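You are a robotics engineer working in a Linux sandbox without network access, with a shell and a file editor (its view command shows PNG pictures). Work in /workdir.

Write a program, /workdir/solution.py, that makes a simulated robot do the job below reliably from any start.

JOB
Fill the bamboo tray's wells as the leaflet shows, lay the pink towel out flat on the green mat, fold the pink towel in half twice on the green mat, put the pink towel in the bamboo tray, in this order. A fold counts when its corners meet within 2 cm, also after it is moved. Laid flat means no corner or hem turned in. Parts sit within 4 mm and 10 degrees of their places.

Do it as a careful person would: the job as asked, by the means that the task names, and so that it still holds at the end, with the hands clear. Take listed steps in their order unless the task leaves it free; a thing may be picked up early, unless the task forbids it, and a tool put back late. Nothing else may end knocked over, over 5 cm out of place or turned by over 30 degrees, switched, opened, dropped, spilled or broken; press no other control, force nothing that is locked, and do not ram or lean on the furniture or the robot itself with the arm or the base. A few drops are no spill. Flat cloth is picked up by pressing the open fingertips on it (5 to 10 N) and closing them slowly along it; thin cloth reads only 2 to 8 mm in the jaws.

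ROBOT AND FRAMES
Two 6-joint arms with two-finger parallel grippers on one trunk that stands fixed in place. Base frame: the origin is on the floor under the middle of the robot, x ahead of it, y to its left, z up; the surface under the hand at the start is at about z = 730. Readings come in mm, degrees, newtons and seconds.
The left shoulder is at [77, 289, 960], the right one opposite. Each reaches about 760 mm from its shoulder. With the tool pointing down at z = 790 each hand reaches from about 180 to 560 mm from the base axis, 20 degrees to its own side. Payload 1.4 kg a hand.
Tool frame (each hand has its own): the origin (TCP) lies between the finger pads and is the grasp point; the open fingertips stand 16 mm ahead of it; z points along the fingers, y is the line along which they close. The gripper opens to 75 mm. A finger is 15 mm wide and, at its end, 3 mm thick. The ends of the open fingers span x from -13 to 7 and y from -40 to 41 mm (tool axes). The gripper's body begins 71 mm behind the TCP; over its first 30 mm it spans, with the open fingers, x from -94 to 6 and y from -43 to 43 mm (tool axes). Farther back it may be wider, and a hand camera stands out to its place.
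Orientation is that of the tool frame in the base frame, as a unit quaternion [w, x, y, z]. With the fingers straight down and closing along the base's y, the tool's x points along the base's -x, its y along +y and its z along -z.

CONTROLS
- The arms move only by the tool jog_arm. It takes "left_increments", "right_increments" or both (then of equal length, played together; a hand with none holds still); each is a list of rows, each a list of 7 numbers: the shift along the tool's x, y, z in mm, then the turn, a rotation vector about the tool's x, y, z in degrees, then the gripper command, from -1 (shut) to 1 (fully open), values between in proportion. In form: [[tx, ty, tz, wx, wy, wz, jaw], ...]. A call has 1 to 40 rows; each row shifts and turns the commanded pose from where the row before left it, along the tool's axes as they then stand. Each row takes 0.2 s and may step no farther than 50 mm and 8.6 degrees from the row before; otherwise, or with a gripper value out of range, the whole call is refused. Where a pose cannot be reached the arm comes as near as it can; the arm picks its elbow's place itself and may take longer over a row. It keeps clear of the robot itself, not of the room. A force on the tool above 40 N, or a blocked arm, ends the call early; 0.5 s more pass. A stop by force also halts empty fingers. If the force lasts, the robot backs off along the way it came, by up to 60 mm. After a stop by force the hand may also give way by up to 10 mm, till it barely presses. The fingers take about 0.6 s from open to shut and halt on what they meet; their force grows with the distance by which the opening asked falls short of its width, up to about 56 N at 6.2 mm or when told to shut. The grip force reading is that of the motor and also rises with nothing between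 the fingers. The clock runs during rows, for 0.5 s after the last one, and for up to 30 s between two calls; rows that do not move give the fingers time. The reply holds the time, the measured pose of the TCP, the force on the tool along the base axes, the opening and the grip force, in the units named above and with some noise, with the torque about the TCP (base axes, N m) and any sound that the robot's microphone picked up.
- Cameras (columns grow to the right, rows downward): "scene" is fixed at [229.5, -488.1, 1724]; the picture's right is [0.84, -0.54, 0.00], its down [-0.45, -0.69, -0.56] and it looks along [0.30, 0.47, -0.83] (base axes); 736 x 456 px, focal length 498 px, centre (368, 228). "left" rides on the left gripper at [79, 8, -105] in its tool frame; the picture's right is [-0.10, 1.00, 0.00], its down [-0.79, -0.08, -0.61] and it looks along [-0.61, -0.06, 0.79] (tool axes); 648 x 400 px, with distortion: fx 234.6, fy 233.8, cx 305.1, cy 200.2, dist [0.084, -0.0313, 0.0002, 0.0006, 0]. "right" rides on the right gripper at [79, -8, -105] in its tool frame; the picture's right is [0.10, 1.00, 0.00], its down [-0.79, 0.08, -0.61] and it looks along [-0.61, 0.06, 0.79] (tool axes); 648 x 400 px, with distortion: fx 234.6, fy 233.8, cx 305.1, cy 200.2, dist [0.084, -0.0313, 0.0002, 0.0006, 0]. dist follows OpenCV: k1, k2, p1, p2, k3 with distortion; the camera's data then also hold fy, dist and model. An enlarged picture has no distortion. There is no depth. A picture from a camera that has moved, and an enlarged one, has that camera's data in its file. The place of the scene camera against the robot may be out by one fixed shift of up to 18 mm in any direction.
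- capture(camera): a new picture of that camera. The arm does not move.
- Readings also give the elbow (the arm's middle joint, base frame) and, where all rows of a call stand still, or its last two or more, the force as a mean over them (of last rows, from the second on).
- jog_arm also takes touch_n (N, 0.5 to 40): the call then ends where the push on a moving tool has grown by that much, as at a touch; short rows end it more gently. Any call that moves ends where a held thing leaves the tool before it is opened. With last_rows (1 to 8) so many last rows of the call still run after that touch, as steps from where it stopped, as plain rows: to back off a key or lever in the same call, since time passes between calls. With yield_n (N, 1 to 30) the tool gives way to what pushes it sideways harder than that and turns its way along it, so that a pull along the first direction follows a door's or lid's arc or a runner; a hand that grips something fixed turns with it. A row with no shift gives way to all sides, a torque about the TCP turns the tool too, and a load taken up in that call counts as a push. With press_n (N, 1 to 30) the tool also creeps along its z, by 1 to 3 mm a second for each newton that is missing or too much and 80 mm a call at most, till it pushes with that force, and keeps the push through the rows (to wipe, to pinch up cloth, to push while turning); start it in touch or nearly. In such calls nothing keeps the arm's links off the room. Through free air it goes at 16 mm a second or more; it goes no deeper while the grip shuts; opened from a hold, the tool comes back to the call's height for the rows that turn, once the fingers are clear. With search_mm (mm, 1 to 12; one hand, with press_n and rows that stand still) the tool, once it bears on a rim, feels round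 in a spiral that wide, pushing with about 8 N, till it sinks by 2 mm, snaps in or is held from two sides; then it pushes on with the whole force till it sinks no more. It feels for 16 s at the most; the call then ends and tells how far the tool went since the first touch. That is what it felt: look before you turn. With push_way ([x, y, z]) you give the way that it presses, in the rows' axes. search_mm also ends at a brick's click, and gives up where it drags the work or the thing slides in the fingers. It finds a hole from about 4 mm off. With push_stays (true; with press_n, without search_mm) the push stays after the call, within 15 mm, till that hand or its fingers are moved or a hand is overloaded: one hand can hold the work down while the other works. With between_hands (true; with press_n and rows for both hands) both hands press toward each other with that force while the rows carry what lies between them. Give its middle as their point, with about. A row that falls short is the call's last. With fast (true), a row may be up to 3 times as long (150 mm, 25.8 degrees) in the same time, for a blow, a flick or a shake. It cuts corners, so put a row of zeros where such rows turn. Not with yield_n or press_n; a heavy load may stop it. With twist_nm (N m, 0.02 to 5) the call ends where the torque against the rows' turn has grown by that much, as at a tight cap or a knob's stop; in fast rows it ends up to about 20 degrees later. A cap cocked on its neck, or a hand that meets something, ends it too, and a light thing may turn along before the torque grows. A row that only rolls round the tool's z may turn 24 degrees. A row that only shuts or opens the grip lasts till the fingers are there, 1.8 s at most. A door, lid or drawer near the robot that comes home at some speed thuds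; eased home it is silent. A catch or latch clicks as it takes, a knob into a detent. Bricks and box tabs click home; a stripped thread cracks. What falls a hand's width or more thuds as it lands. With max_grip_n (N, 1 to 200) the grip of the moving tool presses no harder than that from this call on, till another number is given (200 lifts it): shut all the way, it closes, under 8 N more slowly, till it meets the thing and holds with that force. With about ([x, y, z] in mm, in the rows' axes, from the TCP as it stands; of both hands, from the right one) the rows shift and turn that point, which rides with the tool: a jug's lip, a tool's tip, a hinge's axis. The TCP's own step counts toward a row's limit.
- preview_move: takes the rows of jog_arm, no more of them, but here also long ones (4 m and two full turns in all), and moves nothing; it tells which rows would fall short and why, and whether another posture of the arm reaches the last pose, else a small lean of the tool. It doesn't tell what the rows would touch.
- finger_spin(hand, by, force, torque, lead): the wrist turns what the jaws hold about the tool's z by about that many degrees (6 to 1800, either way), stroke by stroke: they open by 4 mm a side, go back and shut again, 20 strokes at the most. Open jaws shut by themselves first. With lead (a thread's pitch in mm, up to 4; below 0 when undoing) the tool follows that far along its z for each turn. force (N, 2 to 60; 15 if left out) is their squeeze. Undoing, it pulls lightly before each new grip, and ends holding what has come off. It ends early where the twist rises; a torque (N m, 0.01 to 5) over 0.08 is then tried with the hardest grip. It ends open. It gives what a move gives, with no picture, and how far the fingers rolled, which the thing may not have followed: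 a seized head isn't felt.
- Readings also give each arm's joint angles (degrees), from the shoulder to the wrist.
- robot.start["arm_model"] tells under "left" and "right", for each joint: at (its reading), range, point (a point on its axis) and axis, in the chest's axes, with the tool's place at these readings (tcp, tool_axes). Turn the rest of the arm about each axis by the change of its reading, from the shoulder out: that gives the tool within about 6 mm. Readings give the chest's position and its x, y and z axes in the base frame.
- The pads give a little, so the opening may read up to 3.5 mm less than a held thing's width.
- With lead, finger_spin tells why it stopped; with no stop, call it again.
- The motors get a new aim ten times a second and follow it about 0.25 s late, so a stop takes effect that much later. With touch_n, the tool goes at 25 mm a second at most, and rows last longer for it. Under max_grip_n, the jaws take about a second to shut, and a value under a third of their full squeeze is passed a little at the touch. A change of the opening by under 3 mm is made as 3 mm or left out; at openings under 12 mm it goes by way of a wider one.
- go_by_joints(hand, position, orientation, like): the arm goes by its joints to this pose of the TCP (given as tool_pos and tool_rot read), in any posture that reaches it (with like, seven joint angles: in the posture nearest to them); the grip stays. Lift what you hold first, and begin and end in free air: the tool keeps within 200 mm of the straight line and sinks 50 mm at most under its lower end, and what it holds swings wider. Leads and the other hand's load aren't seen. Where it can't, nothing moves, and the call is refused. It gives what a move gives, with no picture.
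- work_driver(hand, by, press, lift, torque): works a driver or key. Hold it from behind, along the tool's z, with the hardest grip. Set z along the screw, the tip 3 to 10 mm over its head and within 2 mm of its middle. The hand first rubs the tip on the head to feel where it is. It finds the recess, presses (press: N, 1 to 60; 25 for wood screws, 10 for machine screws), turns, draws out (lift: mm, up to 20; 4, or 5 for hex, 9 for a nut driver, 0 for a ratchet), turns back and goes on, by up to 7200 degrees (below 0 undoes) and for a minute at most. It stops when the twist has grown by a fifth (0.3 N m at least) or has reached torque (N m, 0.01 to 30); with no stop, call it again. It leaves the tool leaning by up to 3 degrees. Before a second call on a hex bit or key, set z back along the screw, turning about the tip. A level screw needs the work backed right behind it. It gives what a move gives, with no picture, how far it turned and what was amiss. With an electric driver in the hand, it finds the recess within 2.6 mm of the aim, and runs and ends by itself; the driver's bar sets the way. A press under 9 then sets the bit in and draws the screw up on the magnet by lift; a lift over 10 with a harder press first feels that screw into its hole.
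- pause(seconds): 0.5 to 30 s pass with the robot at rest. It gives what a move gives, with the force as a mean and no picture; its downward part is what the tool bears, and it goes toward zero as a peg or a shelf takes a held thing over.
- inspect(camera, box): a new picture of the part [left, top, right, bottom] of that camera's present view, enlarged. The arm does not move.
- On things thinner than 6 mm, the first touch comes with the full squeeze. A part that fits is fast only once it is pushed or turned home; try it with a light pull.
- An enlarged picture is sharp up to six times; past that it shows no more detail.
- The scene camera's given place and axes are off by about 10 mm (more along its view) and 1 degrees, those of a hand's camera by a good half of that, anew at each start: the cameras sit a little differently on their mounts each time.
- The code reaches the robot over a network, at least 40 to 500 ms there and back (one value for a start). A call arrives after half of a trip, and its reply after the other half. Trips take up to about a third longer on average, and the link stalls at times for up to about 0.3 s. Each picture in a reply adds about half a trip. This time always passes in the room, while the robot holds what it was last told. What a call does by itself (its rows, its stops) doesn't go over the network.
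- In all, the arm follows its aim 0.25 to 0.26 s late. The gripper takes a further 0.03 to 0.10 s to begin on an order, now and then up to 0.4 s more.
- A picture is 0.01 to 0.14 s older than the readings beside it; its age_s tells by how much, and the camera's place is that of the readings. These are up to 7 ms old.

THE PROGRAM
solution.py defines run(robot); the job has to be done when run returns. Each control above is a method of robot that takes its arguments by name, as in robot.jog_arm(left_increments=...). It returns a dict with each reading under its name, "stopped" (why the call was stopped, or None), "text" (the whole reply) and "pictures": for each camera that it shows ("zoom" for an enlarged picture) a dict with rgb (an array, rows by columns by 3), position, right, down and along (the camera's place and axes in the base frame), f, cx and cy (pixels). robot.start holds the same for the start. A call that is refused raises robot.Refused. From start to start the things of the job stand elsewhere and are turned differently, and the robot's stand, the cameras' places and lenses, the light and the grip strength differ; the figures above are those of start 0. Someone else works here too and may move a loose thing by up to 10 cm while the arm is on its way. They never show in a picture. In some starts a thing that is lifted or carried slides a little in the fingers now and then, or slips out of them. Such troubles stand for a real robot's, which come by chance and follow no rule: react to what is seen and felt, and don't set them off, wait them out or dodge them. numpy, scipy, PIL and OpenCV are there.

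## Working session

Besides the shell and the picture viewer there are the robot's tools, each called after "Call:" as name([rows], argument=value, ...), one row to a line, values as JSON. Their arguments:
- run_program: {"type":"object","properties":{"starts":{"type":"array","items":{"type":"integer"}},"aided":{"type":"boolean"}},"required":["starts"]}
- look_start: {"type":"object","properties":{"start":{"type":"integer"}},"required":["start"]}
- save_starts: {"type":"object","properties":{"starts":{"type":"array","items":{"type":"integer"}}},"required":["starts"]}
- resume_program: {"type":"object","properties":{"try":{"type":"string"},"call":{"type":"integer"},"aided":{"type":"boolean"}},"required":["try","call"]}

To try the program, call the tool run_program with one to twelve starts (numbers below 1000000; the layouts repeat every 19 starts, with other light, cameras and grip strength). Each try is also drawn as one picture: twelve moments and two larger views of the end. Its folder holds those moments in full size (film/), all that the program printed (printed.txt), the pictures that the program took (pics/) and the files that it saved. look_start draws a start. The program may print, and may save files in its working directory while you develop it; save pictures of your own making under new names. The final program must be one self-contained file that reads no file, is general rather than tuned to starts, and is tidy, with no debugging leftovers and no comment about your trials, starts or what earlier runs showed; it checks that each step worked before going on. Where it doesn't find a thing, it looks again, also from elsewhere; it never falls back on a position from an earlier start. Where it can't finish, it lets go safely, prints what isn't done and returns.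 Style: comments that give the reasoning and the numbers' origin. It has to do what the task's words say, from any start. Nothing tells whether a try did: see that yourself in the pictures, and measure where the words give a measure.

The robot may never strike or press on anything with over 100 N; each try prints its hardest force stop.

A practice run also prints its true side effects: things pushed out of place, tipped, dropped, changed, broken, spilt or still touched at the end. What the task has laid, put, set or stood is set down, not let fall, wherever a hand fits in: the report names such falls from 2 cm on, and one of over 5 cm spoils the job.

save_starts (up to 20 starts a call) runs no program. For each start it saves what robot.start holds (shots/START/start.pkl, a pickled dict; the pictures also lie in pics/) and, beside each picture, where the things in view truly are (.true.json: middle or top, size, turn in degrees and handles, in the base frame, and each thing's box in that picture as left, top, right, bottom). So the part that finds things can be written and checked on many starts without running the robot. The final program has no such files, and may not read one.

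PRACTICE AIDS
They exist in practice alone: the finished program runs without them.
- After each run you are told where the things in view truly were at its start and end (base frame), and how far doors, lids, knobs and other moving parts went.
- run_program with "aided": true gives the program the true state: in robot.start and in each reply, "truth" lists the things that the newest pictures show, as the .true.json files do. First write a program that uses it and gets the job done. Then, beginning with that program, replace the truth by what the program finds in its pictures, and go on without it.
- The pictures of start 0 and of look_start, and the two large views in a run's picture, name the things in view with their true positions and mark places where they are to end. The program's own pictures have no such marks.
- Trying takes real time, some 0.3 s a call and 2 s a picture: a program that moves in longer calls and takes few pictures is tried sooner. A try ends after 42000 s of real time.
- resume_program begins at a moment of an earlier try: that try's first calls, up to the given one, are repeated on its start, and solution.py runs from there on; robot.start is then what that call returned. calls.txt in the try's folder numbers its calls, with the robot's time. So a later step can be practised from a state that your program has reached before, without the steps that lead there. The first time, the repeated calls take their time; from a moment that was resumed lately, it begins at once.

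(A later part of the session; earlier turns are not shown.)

Call:
run_program(starts=[50,51,52,53,54,55,56,42,45,47,48,58], aided=true)

```text
start 50: the program ran to its end; ended at 1483 s after 647 calls; force stops 0; side effects: none; picture: runs/102_start50/film.png
truly, at the start (base frame, mm): base coat bottle middle [448.0, -383.0, 772.0], turned -88.0 degrees; colour coat bottle middle [381.0, -336.0, 772.0], turned -88.0 degrees; gloss coat bottle middle [314.0, -289.0, 772.0], turned -88.0 degrees; nail oil bottle middle [449.0, -283.0, 772.0], turned -88.0 degrees; sanding block middle [313.0, -387.0, 772.0], turned -88.0 degrees; pink towel middle [432.0, 149.0, 752.0], its own corners [[500.0, 236.0, 733.0], [386.0, 165.0, 733.0], [324.0, 109.0, 734.0], [585.0, 154.0, 733.0]], 28% lying open; green mat top [510.0, -35.0, 730.0], turned 90.0 degrees; bamboo tray top [385.0, -336.0, 735.0], turned -88.0 degrees; swatch stick middle [474.0, -568.0, 748.0], turned 89.0 degrees; bamboo tray middle [411.0, -335.0, 743.0], turned -88.0 degrees; swatch stick middle [508.0, -568.0, 748.0], turned 90.0 degrees; swatch stick middle [542.0, -568.0, 748.0], turned 91.0 degrees; stick rest middle [560.0, -570.0, 737.0], turned -90.0 degrees; swatch stick middle [579.0, -568.0, 748.0], turned 89.0 degrees; swatch stick middle [613.0, -568.0, 748.0], turned 90.0 degrees
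truly, at the end (base frame, mm): base coat bottle middle [545.0, -252.0, 775.0], turned -88.0 degrees; colour coat bottle middle [546.0, -291.0, 775.0], turned -88.0 degrees; gloss coat bottle middle [548.0, -331.0, 775.0], turned -88.0 degrees; nail oil bottle middle [550.0, -372.0, 775.0], turned -88.0 degrees; sanding block middle [550.0, -409.0, 775.0], turned -88.0 degrees; pink towel middle [386.0, -327.0, 748.0], its own corners [[491.0, -266.0, 738.0], [476.0, -281.0, 763.0], [490.0, -267.0, 753.0], [493.0, -262.0, 746.0]], 26% lying open; green mat top [510.0, -35.0, 730.0], turned 90.0 degrees; bamboo tray top [385.0, -336.0, 735.0], turned -88.0 degrees; bamboo tray middle [411.0, -335.0, 743.0], turned -88.0 degrees; swatch stick middle [474.0, -568.0, 748.0], turned 89.0 degrees; swatch stick middle [508.0, -568.0, 748.0], turned 90.0 degrees; swatch stick middle [542.0, -568.0, 748.0], turned 91.0 degrees; stick rest middle [560.0, -570.0, 737.0], turned -90.0 degrees; swatch stick middle [579.0, -568.0, 748.0], turned 89.0 degrees
The job is done.

start 51: the program ran to its end; ended at 621 s after 355 calls; force stops 0; side effects: mani tray is still touched; picture: runs/102_start51/film.png
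truly, at the start (base frame, mm): base coat bottle middle [385.0, -305.0, 772.0], turned -90.0 degrees; colour coat bottle middle [320.0, -255.0, 772.0], turned -90.0 degrees; gloss coat bottle middle [255.0, -205.0, 772.0], turned -90.0 degrees; nail oil bottle middle [390.0, -205.0, 772.0], turned -90.0 degrees; sanding block middle [250.0, -303.0, 772.0], turned -90.0 degrees; pink towel middle [364.0, 247.0, 754.0], its own corners [[390.0, 349.0, 733.0], [308.0, 241.0, 733.0], [270.0, 169.0, 733.0], [502.0, 301.0, 733.0]], 26% lying open; green mat top [460.0, 65.0, 730.0], turned 90.0 degrees; bamboo tray top [323.0, -255.0, 735.0], turned -90.0 degrees; bamboo tray middle [350.0, -255.0, 743.0], turned -90.0 degrees; swatch stick middle [424.0, -468.0, 748.0], turned 89.0 degrees; leaflet middle [680.0, -93.0, 863.0], turned -82.0 degrees; swatch stick middle [458.0, -468.0, 748.0], turned 90.0 degrees; swatch stick middle [491.0, -468.0, 748.0], turned 91.0 degrees; swatch stick middle [529.0, -468.0, 748.0], turned 89.0 degrees; stick rest middle [510.0, -470.0, 737.0], turned -90.0 degrees; swatch stick middle [563.0, -468.0, 748.0], turned 90.0 degrees
truly, at the end (base frame, mm): base coat bottle middle [447.0, -63.0, 782.0], turned -96.0 degrees; colour coat bottle middle [443.0, -103.0, 783.0], turned -87.0 degrees; gloss coat bottle middle [439.0, -143.0, 783.0], turned -100.0 degrees; nail oil bottle middle [434.0, -183.0, 783.0], turned -97.0 degrees; sanding block middle [432.0, -221.0, 783.0], turned -96.0 degrees; pink towel middle [418.0, 147.0, 734.0], its own corners [[278.0, 350.0, 734.0], [296.0, -61.0, 751.0], [563.0, -52.0, 733.0], [550.0, 354.0, 733.0]], 96% lying open; green mat top [460.0, 65.0, 730.0], turned 90.0 degrees; bamboo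 tray top [274.0, -123.0, 814.0], turned -96.0 degrees; swatch stick middle [424.0, -468.0, 748.0], turned 89.0 degrees; swatch stick middle [458.0, -468.0, 748.0], turned 90.0 degrees; bamboo tray middle [302.0, -126.0, 810.0], turned -96.0 degrees; swatch stick middle [491.0, -468.0, 748.0], turned 91.0 degrees; stick rest middle [510.0, -470.0, 737.0], turned -90.0 degrees; swatch stick middle [529.0, -468.0, 748.0], turned 89.0 degrees; swatch stick middle [563.0, -468.0, 748.0], turned 90.0 degrees; swatch stick middle [596.0, -468.0, 748.0], turned 91.0 degrees
Not done: the towel is not folded and in the tray (the towel cannot be seen whole).

start 52: the program ran to its end; ended at 1296 s after 663 calls; force stops 0; side effects: none; picture: runs/102_start52/film.png
truly, at the start (base frame, mm): base coat bottle middle [435.0, -205.0, 772.0], turned -90.0 degrees; colour coat bottle middle [370.0, -155.0, 772.0], turned -90.0 degrees; gloss coat bottle middle [305.0, -105.0, 772.0], turned -90.0 degrees; nail oil bottle middle [440.0, -105.0, 772.0], turned -90.0 degrees; sanding block middle [300.0, -203.0, 772.0], turned -90.0 degrees; pink towel middle [470.0, 363.0, 754.0], its own corners [[526.0, 454.0, 733.0], [417.0, 374.0, 733.0], [367.0, 295.0, 733.0], [621.0, 391.0, 733.0]], 28% lying open; green mat top [510.0, 165.0, 730.0], turned 90.0 degrees; bamboo tray top [374.0, -155.0, 735.0], turned -90.0 degrees; bamboo tray middle [400.0, -155.0, 743.0], turned -90.0 degrees; swatch stick middle [474.0, -368.0, 748.0], turned 89.0 degrees; leaflet middle [709.0, 50.0, 863.0], turned -84.0 degrees; swatch stick middle [508.0, -368.0, 748.0], turned 90.0 degrees
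truly, at the end (base frame, mm): base coat bottle middle [537.0, -77.0, 775.0], turned -90.0 degrees; colour coat bottle middle [537.0, -118.0, 775.0], turned -90.0 degrees; gloss coat bottle middle [537.0, -157.0, 775.0], turned -88.0 degrees; nail oil bottle middle [535.0, -198.0, 775.0], turned -89.0 degrees; sanding block middle [536.0, -235.0, 775.0], turned -91.0 degrees; pink towel middle [328.0, 156.0, 742.0], its own corners [[311.0, 196.0, 757.0], [192.0, 187.0, 733.0], [328.0, -39.0, 739.0], [190.0, 153.0, 753.0]], 40% lying open; green mat top [510.0, 165.0, 730.0], turned 90.0 degrees; bamboo tray top [374.0, -155.0, 735.0], turned -90.0 degrees; swatch stick middle [474.0, -368.0, 748.0], turned 89.0 degrees; swatch stick middle [508.0, -368.0, 748.0], turned 90.0 degrees; swatch stick middle [542.0, -368.0, 748.0], turned 91.0 degrees; bamboo tray middle [400.0, -155.0, 743.0], turned -90.0 degrees; stick rest middle [560.0, -370.0, 737.0], turned -90.0 degrees; swatch stick middle [579.0, -368.0, 748.0], turned 89.0 degrees; fan stand middle [525.0, -585.0, 762.0], turned -90.0 degrees; swatch stick middle [613.0, -368.0, 748.0], turned 90.0 degrees
Not done: the towel is not folded and in the tray (the towel does not come to lie as it should).

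start 53: the program ran to its end; ended at 1344 s after 649 calls; force stops 0; side effects: none; picture: runs/102_start53/film.png
truly, at the start (base frame, mm): base coat bottle middle [435.0, -405.0, 772.0], turned -90.0 degrees; colour coat bottle middle [370.0, -355.0, 772.0], turned -90.0 degrees; gloss coat bottle middle [305.0, -305.0, 772.0], turned -90.0 degrees; nail oil bottle middle [440.0, -305.0, 772.0], turned -90.0 degrees; sanding block middle [300.0, -403.0, 772.0], turned -90.0 degrees; pink towel middle [484.0, 207.0, 755.0], its own corners [[554.0, 289.0, 733.0], [438.0, 221.0, 733.0], [368.0, 155.0, 733.0], [628.0, 228.0, 733.0]], 26% lying open; green mat top [510.0, -35.0, 730.0], turned 90.0 degrees; bamboo tray top [373.0, -355.0, 735.0], turned -90.0 degrees; swatch stick middle [474.0, -568.0, 748.0], turned 89.0 degrees; bamboo tray middle [400.0, -355.0, 743.0], turned -90.0 degrees; swatch stick middle [508.0, -568.0, 748.0], turned 90.0 degrees; swatch stick middle [541.0, -568.0, 748.0], turned 91.0 degrees; stick rest middle [560.0, -570.0, 737.0], turned -90.0 degrees; swatch stick middle [579.0, -568.0, 748.0], turned 89.0 degrees
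truly, at the end (base frame, mm): base coat bottle middle [536.0, -278.0, 775.0], turned -90.0 degrees; colour coat bottle middle [537.0, -317.0, 775.0], turned -90.0 degrees; gloss coat bottle middle [537.0, -357.0, 775.0], turned -90.0 degrees; nail oil bottle middle [537.0, -397.0, 775.0], turned -94.0 degrees; sanding block middle [536.0, -435.0, 775.0], turned -90.0 degrees; pink towel middle [371.0, -350.0, 747.0], its own corners [[459.0, -282.0, 743.0], [485.0, -287.0, 738.0], [467.0, -289.0, 761.0], [461.0, -293.0, 738.0]], 27% lying open; green mat top [510.0, -35.0, 730.0], turned 90.0 degrees; bamboo tray top [374.0, -355.0, 735.0], turned -90.0 degrees; bamboo tray middle [400.0, -355.0, 743.0], turned -90.0 degrees; swatch stick middle [474.0, -568.0, 748.0], turned 89.0 degrees; swatch stick middle [508.0, -568.0, 748.0], turned 90.0 degrees; swatch stick middle [541.0, -568.0, 748.0], turned 91.0 degrees; stick rest middle [560.0, -570.0, 737.0], turned -90.0 degrees; swatch stick middle [579.0, -568.0, 748.0], turned 89.0 degrees
The job is done.

start 54: the program ran to its end; ended at 1684 s after 850 calls; force stops 0; side effects: none; picture: runs/102_start54/film.png
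truly, at the start (base frame, mm): base coat bottle middle [435.0, -255.0, 772.0], turned -90.0 degrees; colour coat bottle middle [370.0, -205.0, 772.0], turned -90.0 degrees; gloss coat bottle middle [305.0, -155.0, 772.0], turned -90.0 degrees; nail oil bottle middle [440.0, -155.0, 772.0], turned -90.0 degrees; sanding block middle [300.0, -253.0, 772.0], turned -90.0 degrees; pink towel middle [381.0, 297.0, 754.0], its own corners [[428.0, 390.0, 733.0], [327.0, 299.0, 733.0], [277.0, 234.0, 733.0], [517.0, 355.0, 736.0]], 26% lying open; green mat top [510.0, 115.0, 730.0], turned 90.0 degrees; bamboo tray top [373.0, -205.0, 735.0], turned -90.0 degrees; swatch stick middle [474.0, -418.0, 748.0], turned 89.0 degrees; swatch stick middle [508.0, -418.0, 748.0], turned 90.0 degrees; swatch stick middle [541.0, -418.0, 748.0], turned 91.0 degrees; bamboo tray middle [400.0, -205.0, 743.0], turned -90.0 degrees; stick rest middle [560.0, -420.0, 737.0], turned -90.0 degrees; swatch stick middle [579.0, -418.0, 748.0], turned 89.0 degrees; fan stand middle [525.0, -635.0, 762.0], turned -90.0 degrees; swatch stick middle [613.0, -418.0, 748.0], turned 90.0 degrees
truly, at the end (base frame, mm): base coat bottle middle [537.0, -127.0, 775.0], turned -90.0 degrees; colour coat bottle middle [537.0, -167.0, 775.0], turned -90.0 degrees; gloss coat bottle middle [537.0, -207.0, 775.0], turned -90.0 degrees; pink towel middle [437.0, 143.0, 736.0], its own corners [[373.0, 361.0, 733.0], [336.0, -39.0, 733.0], [551.0, -65.0, 733.0], [538.0, 342.0, 738.0]], 81% lying open; green mat top [510.0, 115.0, 730.0], turned 90.0 degrees; bamboo tray top [374.0, -205.0, 735.0], turned -90.0 degrees; swatch stick middle [474.0, -418.0, 748.0], turned 89.0 degrees; swatch stick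 middle [508.0, -418.0, 748.0], turned 90.0 degrees; bamboo tray middle [400.0, -205.0, 743.0], turned -90.0 degrees; swatch stick middle [541.0, -418.0, 748.0], turned 91.0 degrees; stick rest middle [560.0, -420.0, 737.0], turned -90.0 degrees; swatch stick middle [579.0, -418.0, 748.0], turned 89.0 degrees; swatch stick middle [613.0, -418.0, 748.0], turned 90.0 degrees; fan stand middle [525.0, -635.0, 762.0], turned -90.0 degrees
Not done: the towel is not folded and in the tray (the towel does not come to lie as it should).

start 55: the program ran to its end; ended at 1691 s after 819 calls; force stops 2, the hardest at 45 N; side effects: mani tray is still touched; picture: runs/102_start55/film.png
truly, at the start (base frame, mm): base coat bottle middle [485.0, -355.0, 772.0], turned -90.0 degrees; colour coat bottle middle [420.0, -305.0, 772.0], turned -90.0 degrees; gloss coat bottle middle [355.0, -255.0, 772.0], turned -90.0 degrees; nail oil bottle middle [490.0, -255.0, 772.0], turned -90.0 degrees; sanding block middle [350.0, -353.0, 772.0], turned -90.0 degrees; pink towel middle [507.0, 227.0, 752.0], its own corners [[587.0, 304.0, 733.0], [468.0, 242.0, 732.0], [396.0, 168.0, 733.0], [655.0, 241.0, 733.0]], 28% lying open; green mat top [560.0, 15.0, 730.0], turned 90.0 degrees; bamboo tray top [423.0, -305.0, 735.0], turned -90.0 degrees; swatch stick middle [524.0, -518.0, 748.0], turned 89.0 degrees; bamboo tray middle [450.0, -305.0, 743.0], turned -90.0 degrees; swatch stick middle [558.0, -518.0, 748.0], turned 90.0 degrees; swatch stick middle [591.0, -518.0, 748.0], turned 91.0 degrees
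truly, at the end (base frame, mm): base coat bottle middle [421.0, -85.0, 744.0], turned -129.0 degrees; colour coat bottle middle [421.0, -117.0, 744.0], turned -103.0 degrees; gloss coat bottle middle [372.0, -179.0, 783.0], turned -90.0 degrees; nail oil bottle middle [425.0, -166.0, 745.0], turned -110.0 degrees; sanding block middle [423.0, -206.0, 742.0], turned -127.0 degrees; pink towel middle [380.0, 245.0, 742.0], its own corners [[313.0, 345.0, 739.0], [320.0, 353.0, 743.0], [325.0, 336.0, 750.0], [323.0, 346.0, 733.0]], 27% lying open; green mat top [560.0, 15.0, 730.0], turned 90.0 degrees; bamboo tray top [211.0, -177.0, 834.0], turned -90.0 degrees; bamboo tray middle [238.0, -177.0, 827.0], turned -90.0 degrees; swatch stick middle [520.0, -549.0, 748.0], turned 103.0 degrees; swatch stick middle [554.0, -553.0, 748.0], turned 114.0 degrees; swatch stick middle [589.0, -534.0, 748.0], turned 97.0 degrees
Not done: the towel is not folded and in the tray (the towel does not come to lie as it should).

start 56: the program ran to its end; ended at 1835 s after 791 calls; force stops 0; side effects: none; picture: runs/102_start56/film.png
truly, at the start (base frame, mm): base coat bottle middle [385.0, -205.0, 772.0], turned -90.0 degrees; colour coat bottle middle [320.0, -155.0, 772.0], turned -90.0 degrees; gloss coat bottle middle [255.0, -105.0, 772.0], turned -90.0 degrees; nail oil bottle middle [390.0, -105.0, 772.0], turned -90.0 degrees; sanding block middle [250.0, -203.0, 772.0], turned -90.0 degrees; pink towel middle [319.0, 370.0, 753.0], its own corners [[370.0, 462.0, 733.0], [262.0, 378.0, 732.0], [214.0, 286.0, 733.0], [482.0, 399.0, 733.0]], 31% lying open; green mat top [460.0, 165.0, 730.0], turned 90.0 degrees; bamboo tray top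 [323.0, -155.0, 735.0], turned -90.0 degrees; bamboo tray middle [350.0, -155.0, 743.0], turned -90.0 degrees; swatch stick middle [424.0, -368.0, 748.0], turned 89.0 degrees; swatch stick middle [458.0, -368.0, 748.0], turned 90.0 degrees; swatch stick middle [491.0, -368.0, 748.0], turned 91.0 degrees
truly, at the end (base frame, mm): base coat bottle middle [487.0, -76.0, 775.0], turned -90.0 degrees; colour coat bottle middle [485.0, -117.0, 775.0], turned -90.0 degrees; gloss coat bottle middle [487.0, -157.0, 775.0], turned -91.0 degrees; nail oil bottle middle [487.0, -197.0, 775.0], turned -90.0 degrees; sanding block middle [485.0, -235.0, 775.0], turned -90.0 degrees; pink towel middle [391.0, 159.0, 733.0], its own corners [[241.0, -34.0, 733.0], [264.0, 373.0, 736.0], [539.0, 353.0, 733.0], [497.0, -52.0, 733.0]], 100% lying open; green mat top [460.0, 165.0, 730.0], turned 90.0 degrees; bamboo tray top [324.0, -155.0, 735.0], turned -90.0 degrees; swatch stick middle [424.0, -368.0, 748.0], turned 89.0 degrees; swatch stick middle [458.0, -368.0, 748.0], turned 90.0 degrees; swatch stick middle [491.0, -368.0, 748.0], turned 91.0 degrees; stick rest middle [510.0, -370.0, 737.0], turned -90.0 degrees; swatch stick middle [529.0, -368.0, 748.0], turned 89.0 degrees; bamboo tray middle [350.0, -155.0, 743.0], turned -90.0 degrees; fan stand middle [475.0, -585.0, 762.0], turned -90.0 degrees; swatch stick middle [563.0, -368.0, 748.0], turned 90.0 degrees
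Not done: the towel is not folded and in the tray (the towel does not come to lie as it should).

start 42: the program ran to its end; ended at 136 s after 97 calls; force stops 0; side effects: none; picture: runs/102_start42/film.png
truly, at the start (base frame, mm): base coat bottle middle [378.0, -283.0, 772.0], turned -175.0 degrees; colour coat bottle middle [422.0, -214.0, 772.0], turned -175.0 degrees; gloss coat bottle middle [466.0, -145.0, 772.0], turned -175.0 degrees; nail oil bottle middle [478.0, -279.0, 772.0], turned -175.0 degrees; sanding block middle [368.0, -149.0, 772.0], turned -175.0 degrees; pink towel middle [493.0, 240.0, 751.0], its own corners [[572.0, 317.0, 733.0], [453.0, 256.0, 732.0], [382.0, 179.0, 733.0], [642.0, 247.0, 733.0]], 29% lying open; green mat top [510.0, 15.0, 730.0], turned 90.0 degrees; bamboo tray top [423.0, -218.0, 735.0], turned -175.0 degrees; swatch stick middle [474.0, -518.0, 748.0], turned 89.0 degrees; swatch stick middle [508.0, -518.0, 748.0], turned 90.0 degrees; bamboo tray middle [425.0, -244.0, 743.0], turned -175.0 degrees; swatch stick middle [541.0, -518.0, 748.0], turned 91.0 degrees; stick rest middle [560.0, -520.0, 737.0], turned -90.0 degrees; swatch stick middle [579.0, -518.0, 748.0], turned 89.0 degrees; swatch stick middle [613.0, -518.0, 748.0], turned 90.0 degrees
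truly, at the end (base frame, mm): base coat bottle middle [516.0, -372.0, 775.0], turned -175.0 degrees; colour coat bottle middle [422.0, -214.0, 772.0], turned -175.0 degrees; gloss coat bottle middle [466.0, -145.0, 772.0], turned -175.0 degrees; nail oil bottle middle [478.0, -279.0, 772.0], turned -175.0 degrees; sanding block middle [368.0, -149.0, 772.0], turned -175.0 degrees; pink towel middle [493.0, 240.0, 751.0], its own corners [[572.0, 317.0, 733.0], [453.0, 256.0, 732.0], [382.0, 179.0, 733.0], [642.0, 247.0, 733.0]], 29% lying open; green mat top [510.0, 15.0, 730.0], turned 90.0 degrees; bamboo tray top [423.0, -218.0, 735.0], turned -175.0 degrees; bamboo tray middle [425.0, -244.0, 743.0], turned -175.0 degrees; swatch stick middle [474.0, -518.0, 748.0], turned 89.0 degrees; swatch stick middle [508.0, -518.0, 748.0], turned 90.0 degrees; swatch stick middle [541.0, -518.0, 748.0], turned 91.0 degrees; stick rest middle [560.0, -520.0, 737.0], turned -90.0 degrees; swatch stick middle [579.0, -518.0, 748.0], turned 89.0 degrees; swatch stick middle [613.0, -518.0, 748.0], turned 90.0 degrees
Not done: the wells are not all filled, and the towel is not folded and in the tray (the colour coat does not go into its well).

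start 45: the program ran to its end; ended at 1293 s after 658 calls; force stops 0; side effects: none; picture: runs/102_start45/film.png
truly, at the start (base frame, mm): base coat bottle middle [501.0, -246.0, 772.0], turned -76.0 degrees; colour coat bottle middle [426.0, -213.0, 772.0], turned -76.0 degrees; gloss coat bottle middle [351.0, -181.0, 772.0], turned -76.0 degrees; nail oil bottle middle [481.0, -148.0, 772.0], turned -76.0 degrees; sanding block middle [370.0, -277.0, 772.0], turned -76.0 degrees; pink towel middle [501.0, 299.0, 754.0], its own corners [[580.0, 365.0, 733.0], [453.0, 321.0, 733.0], [381.0, 274.0, 733.0], [647.0, 277.0, 737.0]], 26% lying open; green mat top [560.0, 65.0, 730.0], turned 90.0 degrees; bamboo tray top [429.0, -213.0, 735.0], turned -76.0 degrees; swatch stick middle [524.0, -468.0, 748.0], turned 89.0 degrees; swatch stick middle [558.0, -468.0, 748.0], turned 90.0 degrees; swatch stick middle [591.0, -468.0, 748.0], turned 91.0 degrees; bamboo tray middle [455.0, -206.0, 743.0], turned -76.0 degrees; stick rest middle [610.0, -470.0, 737.0], turned -90.0 degrees; swatch stick middle [629.0, -468.0, 748.0], turned 89.0 degrees; fan stand middle [575.0, -685.0, 762.0], turned -90.0 degrees; swatch stick middle [663.0, -468.0, 748.0], turned 90.0 degrees
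truly, at the end (base frame, mm): base coat bottle middle [568.0, -97.0, 775.0], turned -76.0 degrees; colour coat bottle middle [578.0, -136.0, 775.0], turned -76.0 degrees; gloss coat bottle middle [588.0, -175.0, 775.0], turned -76.0 degrees; nail oil bottle middle [597.0, -214.0, 775.0], turned -76.0 degrees; sanding block middle [607.0, -250.0, 775.0], turned -76.0 degrees; pink towel middle [427.0, -196.0, 749.0], its own corners [[521.0, -110.0, 738.0], [524.0, -124.0, 748.0], [510.0, -129.0, 756.0], [521.0, -133.0, 738.0]], 26% lying open; green mat top [560.0, 65.0, 730.0], turned 90.0 degrees; bamboo tray top [429.0, -213.0, 735.0], turned -76.0 degrees; swatch stick middle [524.0, -468.0, 748.0], turned 89.0 degrees; swatch stick middle [558.0, -468.0, 748.0], turned 90.0 degrees; bamboo tray middle [455.0, -206.0, 743.0], turned -76.0 degrees; swatch stick middle [591.0, -468.0, 748.0], turned 91.0 degrees; stick rest middle [610.0, -470.0, 737.0], turned -90.0 degrees; swatch stick middle [629.0, -468.0, 748.0], turned 89.0 degrees
The job is done.

start 47: the program ran to its end; ended at 1846 s after 789 calls; force stops 0; side effects: none; picture: runs/102_start47/film.png
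truly, at the start (base frame, mm): base coat bottle middle [435.0, -355.0, 772.0], turned -90.0 degrees; colour coat bottle middle [370.0, -305.0, 772.0], turned -90.0 degrees; gloss coat bottle middle [305.0, -255.0, 772.0], turned -90.0 degrees; nail oil bottle middle [440.0, -255.0, 772.0], turned -90.0 degrees; sanding block middle [300.0, -353.0, 772.0], turned -90.0 degrees; pink towel middle [430.0, 200.0, 755.0], its own corners [[479.0, 296.0, 733.0], [383.0, 202.0, 733.0], [327.0, 128.0, 733.0], [563.0, 257.0, 733.0]], 27% lying open; green mat top [510.0, 15.0, 730.0], turned 90.0 degrees; bamboo tray top [373.0, -305.0, 735.0], turned -90.0 degrees; swatch stick middle [474.0, -518.0, 748.0], turned 89.0 degrees; swatch stick middle [508.0, -518.0, 748.0], turned 90.0 degrees; bamboo tray middle [400.0, -305.0, 743.0], turned -90.0 degrees; swatch stick middle [541.0, -518.0, 748.0], turned 91.0 degrees; stick rest middle [560.0, -520.0, 737.0], turned -90.0 degrees; swatch stick middle [579.0, -518.0, 748.0], turned 89.0 degrees
truly, at the end (base frame, mm): base coat bottle middle [531.0, -230.0, 775.0], turned -90.0 degrees; colour coat bottle middle [534.0, -270.0, 775.0], turned -88.0 degrees; gloss coat bottle middle [536.0, -309.0, 775.0], turned -89.0 degrees; nail oil bottle middle [538.0, -349.0, 775.0], turned -88.0 degrees; sanding block middle [538.0, -388.0, 775.0], turned -88.0 degrees; pink towel middle [375.0, -313.0, 748.0], its own corners [[453.0, -245.0, 757.0], [474.0, -256.0, 738.0], [478.0, -245.0, 744.0], [471.0, -246.0, 749.0]], 26% lying open; green mat top [510.0, 15.0, 730.0], turned 90.0 degrees; bamboo tray top [373.0, -314.0, 735.0], turned -88.0 degrees; bamboo tray middle [399.0, -313.0, 743.0], turned -88.0 degrees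; swatch stick middle [474.0, -518.0, 748.0], turned 89.0 degrees; swatch stick middle [508.0, -518.0, 748.0], turned 90.0 degrees; swatch stick middle [541.0, -518.0, 748.0], turned 91.0 degrees; stick rest middle [560.0, -520.0, 737.0], turned -90.0 degrees; swatch stick middle [579.0, -518.0, 748.0], turned 89.0 degrees; swatch stick middle [613.0, -518.0, 748.0], turned 90.0 degrees
Not done: the towel is in the tray, but its corners are 99 mm apart.

start 48: the program ran to its end; ended at 1214 s after 617 calls; force stops 0; side effects: none; picture: runs/102_start48/film.png
truly, at the start (base frame, mm): base coat bottle middle [385.0, -305.0, 772.0], turned -90.0 degrees; colour coat bottle middle [320.0, -255.0, 772.0], turned -90.0 degrees; gloss coat bottle middle [255.0, -205.0, 772.0], turned -90.0 degrees; nail oil bottle middle [390.0, -205.0, 772.0], turned -90.0 degrees; sanding block middle [250.0, -303.0, 772.0], turned -90.0 degrees; pink towel middle [464.0, 267.0, 753.0], its own corners [[515.0, 359.0, 733.0], [412.0, 275.0, 733.0], [356.0, 193.0, 733.0], [628.0, 304.0, 733.0]], 31% lying open; green mat top [460.0, 65.0, 730.0], turned 90.0 degrees; bamboo tray top [323.0, -255.0, 735.0], turned -90.0 degrees; bamboo tray middle [350.0, -255.0, 743.0], turned -90.0 degrees; leaflet middle [680.0, 59.0, 863.0], turned -105.0 degrees; swatch stick middle [424.0, -468.0, 748.0], turned 89.0 degrees; swatch stick middle [458.0, -468.0, 748.0], turned 90.0 degrees; swatch stick middle [491.0, -468.0, 748.0], turned 91.0 degrees
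truly, at the end (base frame, mm): base coat bottle middle [486.0, -178.0, 775.0], turned -90.0 degrees; colour coat bottle middle [486.0, -218.0, 775.0], turned -90.0 degrees; gloss coat bottle middle [485.0, -258.0, 775.0], turned -90.0 degrees; nail oil bottle middle [485.0, -298.0, 775.0], turned -91.0 degrees; sanding block middle [486.0, -335.0, 775.0], turned -90.0 degrees; pink towel middle [324.0, -256.0, 747.0], its own corners [[420.0, -207.0, 758.0], [422.0, -197.0, 738.0], [411.0, -185.0, 743.0], [436.0, -195.0, 743.0]], 26% lying open; green mat top [460.0, 65.0, 730.0], turned 90.0 degrees; bamboo tray top [324.0, -255.0, 735.0], turned -90.0 degrees; swatch stick middle [424.0, -468.0, 748.0], turned 89.0 degrees; bamboo tray middle [350.0, -255.0, 743.0], turned -90.0 degrees; swatch stick middle [458.0, -468.0, 748.0], turned 90.0 degrees; swatch stick middle [491.0, -468.0, 748.0], turned 91.0 degrees; stick rest middle [510.0, -470.0, 737.0], turned -90.0 degrees; swatch stick middle [529.0, -468.0, 748.0], turned 89.0 degrees; swatch stick middle [563.0, -468.0, 748.0], turned 90.0 degrees; swatch stick middle [596.0, -468.0, 748.0], turned 91.0 degrees
Not done: the towel is in the tray, but its corners are 99 mm apart.

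start 58: the program ran to its end; ended at 1577 s after 770 calls; force stops 0; side effects: none; picture: runs/102_start58/film.png
truly, at the start (base frame, mm): base coat bottle middle [385.0, -205.0, 772.0], turned -90.0 degrees; colour coat bottle middle [320.0, -155.0, 772.0], turned -90.0 degrees; gloss coat bottle middle [255.0, -105.0, 772.0], turned -90.0 degrees; nail oil bottle middle [390.0, -105.0, 772.0], turned -90.0 degrees; sanding block middle [250.0, -203.0, 772.0], turned -90.0 degrees; pink towel middle [406.0, 389.0, 754.0], its own corners [[463.0, 478.0, 733.0], [352.0, 400.0, 733.0], [303.0, 321.0, 733.0], [552.0, 417.0, 733.0]], 27% lying open; green mat top [460.0, 165.0, 730.0], turned 90.0 degrees; bamboo tray top [324.0, -155.0, 735.0], turned -90.0 degrees; bamboo tray middle [350.0, -155.0, 743.0], turned -90.0 degrees; swatch stick middle [424.0, -368.0, 748.0], turned 89.0 degrees; swatch stick middle [458.0, -368.0, 748.0], turned 90.0 degrees
truly, at the end (base frame, mm): base coat bottle middle [341.0, 59.0, 780.0], turned -9.0 degrees; colour coat bottle middle [381.0, 55.0, 779.0], turned -12.0 degrees; gloss coat bottle middle [421.0, 50.0, 778.0], turned -5.0 degrees; nail oil bottle middle [460.0, 46.0, 777.0], turned -4.0 degrees; sanding block middle [498.0, 42.0, 776.0], turned -6.0 degrees; pink towel middle [363.0, 166.0, 740.0], its own corners [[240.0, 166.0, 733.0], [562.0, 294.0, 733.0], [291.0, 325.0, 733.0], [215.0, 7.0, 734.0]], 55% lying open; green mat top [460.0, 165.0, 730.0], turned 90.0 degrees; bamboo tray top [400.0, -110.0, 738.0], turned -6.0 degrees; swatch stick middle [424.0, -368.0, 748.0], turned 89.0 degrees; swatch stick middle [458.0, -368.0, 748.0], turned 90.0 degrees; swatch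 stick middle [492.0, -368.0, 748.0], turned 91.0 degrees; stick rest middle [510.0, -370.0, 737.0], turned -90.0 degrees; swatch stick middle [529.0, -368.0, 748.0], turned 89.0 degrees; fan stand middle [475.0, -585.0, 762.0], turned -90.0 degrees; swatch stick middle [563.0, -368.0, 748.0], turned 90.0 degrees; swatch stick middle [597.0, -368.0, 748.0], turned 91.0 degrees
Not done: the towel is not folded and in the tray (the towel does not come to lie as it should).
```

```bash
cd /workdir && ls && wc -l p*_*.py && python qs.py 102
```

```text
build.py
cv.py
dev.py
devhead.py
exp.py
exp_flat1.py
exp_flip.py
exp_hem.py
exp_open.py
exp_prev.py
exp_put.py
exp_put2.py
exphead.py
fit0.py
kv.py
last
layouts.pkl
lg
lib.py
montage.py
mv.py
old_exphead.txt
old_p5.txt
p0_doc.py
p1_base.py
p2_see.py
p3_move.py
p4_parts.py
p5_towel.py
p6_094.txt
p6_095.txt
p6_101.txt
p6_cloth.py
p9_run.py
pics
poses.pkl
poses13.pkl
ps.py
qs.py
queue.txt
runs
shots
show.py
sol_082_dev.py
solution.py
start0
t1.py
t10.py
t11.py
t12.py
t13.py
t14.py
t15.py
t16.py
t17.py
t18.py
t19.py
t2.py
t20.py
t21.py
t22.py
t23.py
t24.py
t25.py
t26.py
t27.py
t28.py
t29.py
t3.py
t30.py
t31.py
t32.py
t33.py
t34.py
t35.py
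t36.py
t37.py
t38.py
t39.py
t4.py
t40.py
t41.py
t42.py
t43.py
t44.py
t45.py
t46.py
t47.py
t48.py
t49.py
t5.py
t50.py
t51.py
t52.py
t53.py
t54.py
t55.py
t56.py
t6.py
t7.py
t8.py
t9.py
t_stats.py
v
xlib.py
     7 p0_doc.py
   144 p1_base.py
   492 p2_see.py
   381 p3_move.py
   503 p4_parts.py
   235 p5_towel.py
   543 p6_cloth.py
    28 p9_run.py
  2333 total
2_42
2_45 30 T 63 ObA 116* ObB 116* IsB 113* |F -4,-15 1,-10 w8.0 |U -5,-15 19,0 -4,3 m28 g22.7 ||undo3.5[70] 53 IsA 117* |F 3,-7 -3,-10 w6.5 |U -3,-9 6,3 -7,4 m15 g13.4 ||undo3.0[70] 51 IsA 114 114 OsA 114* |F 1,-10 0,-21 w7.5 |U 2,21 2,12 -15,15 m21 |B 4,22 1,9 -17,12 m23 w11.5 |T -6,22 -1,14 -16,15 m23 g13.8
2_47 30 T 59 OsB 52 63 ObB 115* OsA 115* OsB 114* |F -1,15 0,-8 w7.7 |U 0,-7 5,-12 -8,-3 m16 g14.9 ||undo6.1[40] 53 IsB 61 OsA 59 OsA 60 OsB 62 OsA 61 IsA 50 OsA 77 IsB 112* |F 0,-14 -6,-14 w10.2 |U -7,-12 -6,-10 -25,-2 m25 |B -6,-12 -7,-11 -30,-4 m30 w11.6 |T 4,-11 -3,-10 -21,-12 m25 g2.2
2_48 35 T 55 OsA 108 IsA 88 ObB 115* 114* IbB 102 IsB 92 OsA 114* |F 0,-9 4,-9 w6.7 |U 0,-9 -3,-3 -11,4 m17 g15.9 ||undo2.3[40] 51 IsA 92 OsB 116* |F 5,-9 -4,-8 w7.2 |U -4,-7 24,6 3,13 m31 |B -4,-7 23,5 1,9 m29 w10.6 |T -11,-12 14,-2 -2,10 m27 g3.5
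2_50 32 T 62 OsA 114* IsB 115* OsB 115* |F 0,-6 4,-8 w7.0 |U -1,-7 0,-7 -12,-2 m13 g0.1 ||undo3.4[70] 51 IsA 113* |F -1,-13 1,-7 w7.6 |U 0,-7 26,3 4,11 m28 g22.2 ||undo4.2[40] 50 IsB 58 OsB 67 IsA 112* |F -2,-18 0,-7 w8.1 |U 1,-6 -1,1 -14,17 m27 |B 0,-7 -3,-1 -20,10 m26 w12.0 |T 2,-4 -1,1 -15,15 m25 g5.2
2_51 30 T 60 ObA 107 106 106 OsA
2_52 32 T 63 T 38 T 43 T 45 T 40 T 42 T 49 T 51 T 56 56 56 56 T 56 IbA 72 OsA 116* OsB 116* IbB 112 T 74 T 73 T 45 T 48 T 41 T 45 T
2_53 31 T 61 OsA 116* IsB 109 OsA 114* IbA 115* |F 3,-12 5,-10 w6.8 |U 2,-12 7,-7 -10,-3 m17 g16.5 ||undo3.6[70] 51 IsA 116* |F 4,-6 -2,-9 w7.6 |U 22,13 -2,-8 3,18 m32 g19.5 ||undo2.3[70] 51 IsA 114 115* |F -3,-14 3,-9 w7.6 |U -5,-14 22,-7 -3,-3 m27 |B 20,-7 -4,-14 -7,-7 m27 w11.9 |T -24,6 -26,-5 -18,2 m26 g14.7
2_54 30 T 63 OsA 114* IsB 115* IsA 107 OsB 102 IsA 114* |F -1,-5 -3,-8 w8.5 |U -2,-6 6,-3 -11,0 m17 g16.2 ||undo3.8[70] 52 IsA 110 IsA 111 OsB 114* |F -2,-12 3,-8 w6.5 |U -3,-12 -10,-6 -19,0 m20 g18.4 ||undo3.8[40] 49 IsA 69 T 39 T 46 T 46 T 49 T 48 T 51 OsB 101 OsA
2_55 33 T 71 OsB 113* IbA 115* OsA 114* |F -1,-8 2,-6 w7.2 |U -1,-7 0,-6 -17,-4 m17 g16.7 ||undo10.3[40] 27 ||undo11.3[40] 27 ||undo7.3[40] 53 OsB 55 OsB 43 T 49 OsB 59 IsA 111 OsA 114* |F -3,-9 0,-14 w7.5 |U -3,-8 25,-4 3,-8 m28 ||undo7.2[40] 39 OsB 69 IbA 112 113 IsB 114* |F 3,-8 -2,-10 w7.2 |U -1,-10 7,-3 -10,2 m18
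2_56 35 T 74 ObA 115 IsA 105 T 66 T 69 T 68 T 69 T 69 T 37 T 36 T 53 T 55 T 74 OsB 116* IsA 106 IsA 87 T 59 T 55 T 75 OsA 86 OsA 91 ObB 97 ObB 115* IsB
2_58 31 T 58 60 T 41 T 52 T 63 OsB 77 T 77 T 62 T 44 T 41 T 43 T 54 T 49 T 63 64 ObB 72 OsB 72 OsB 72 ObA 74 T 66 T 76 OsA 73 T 65
```

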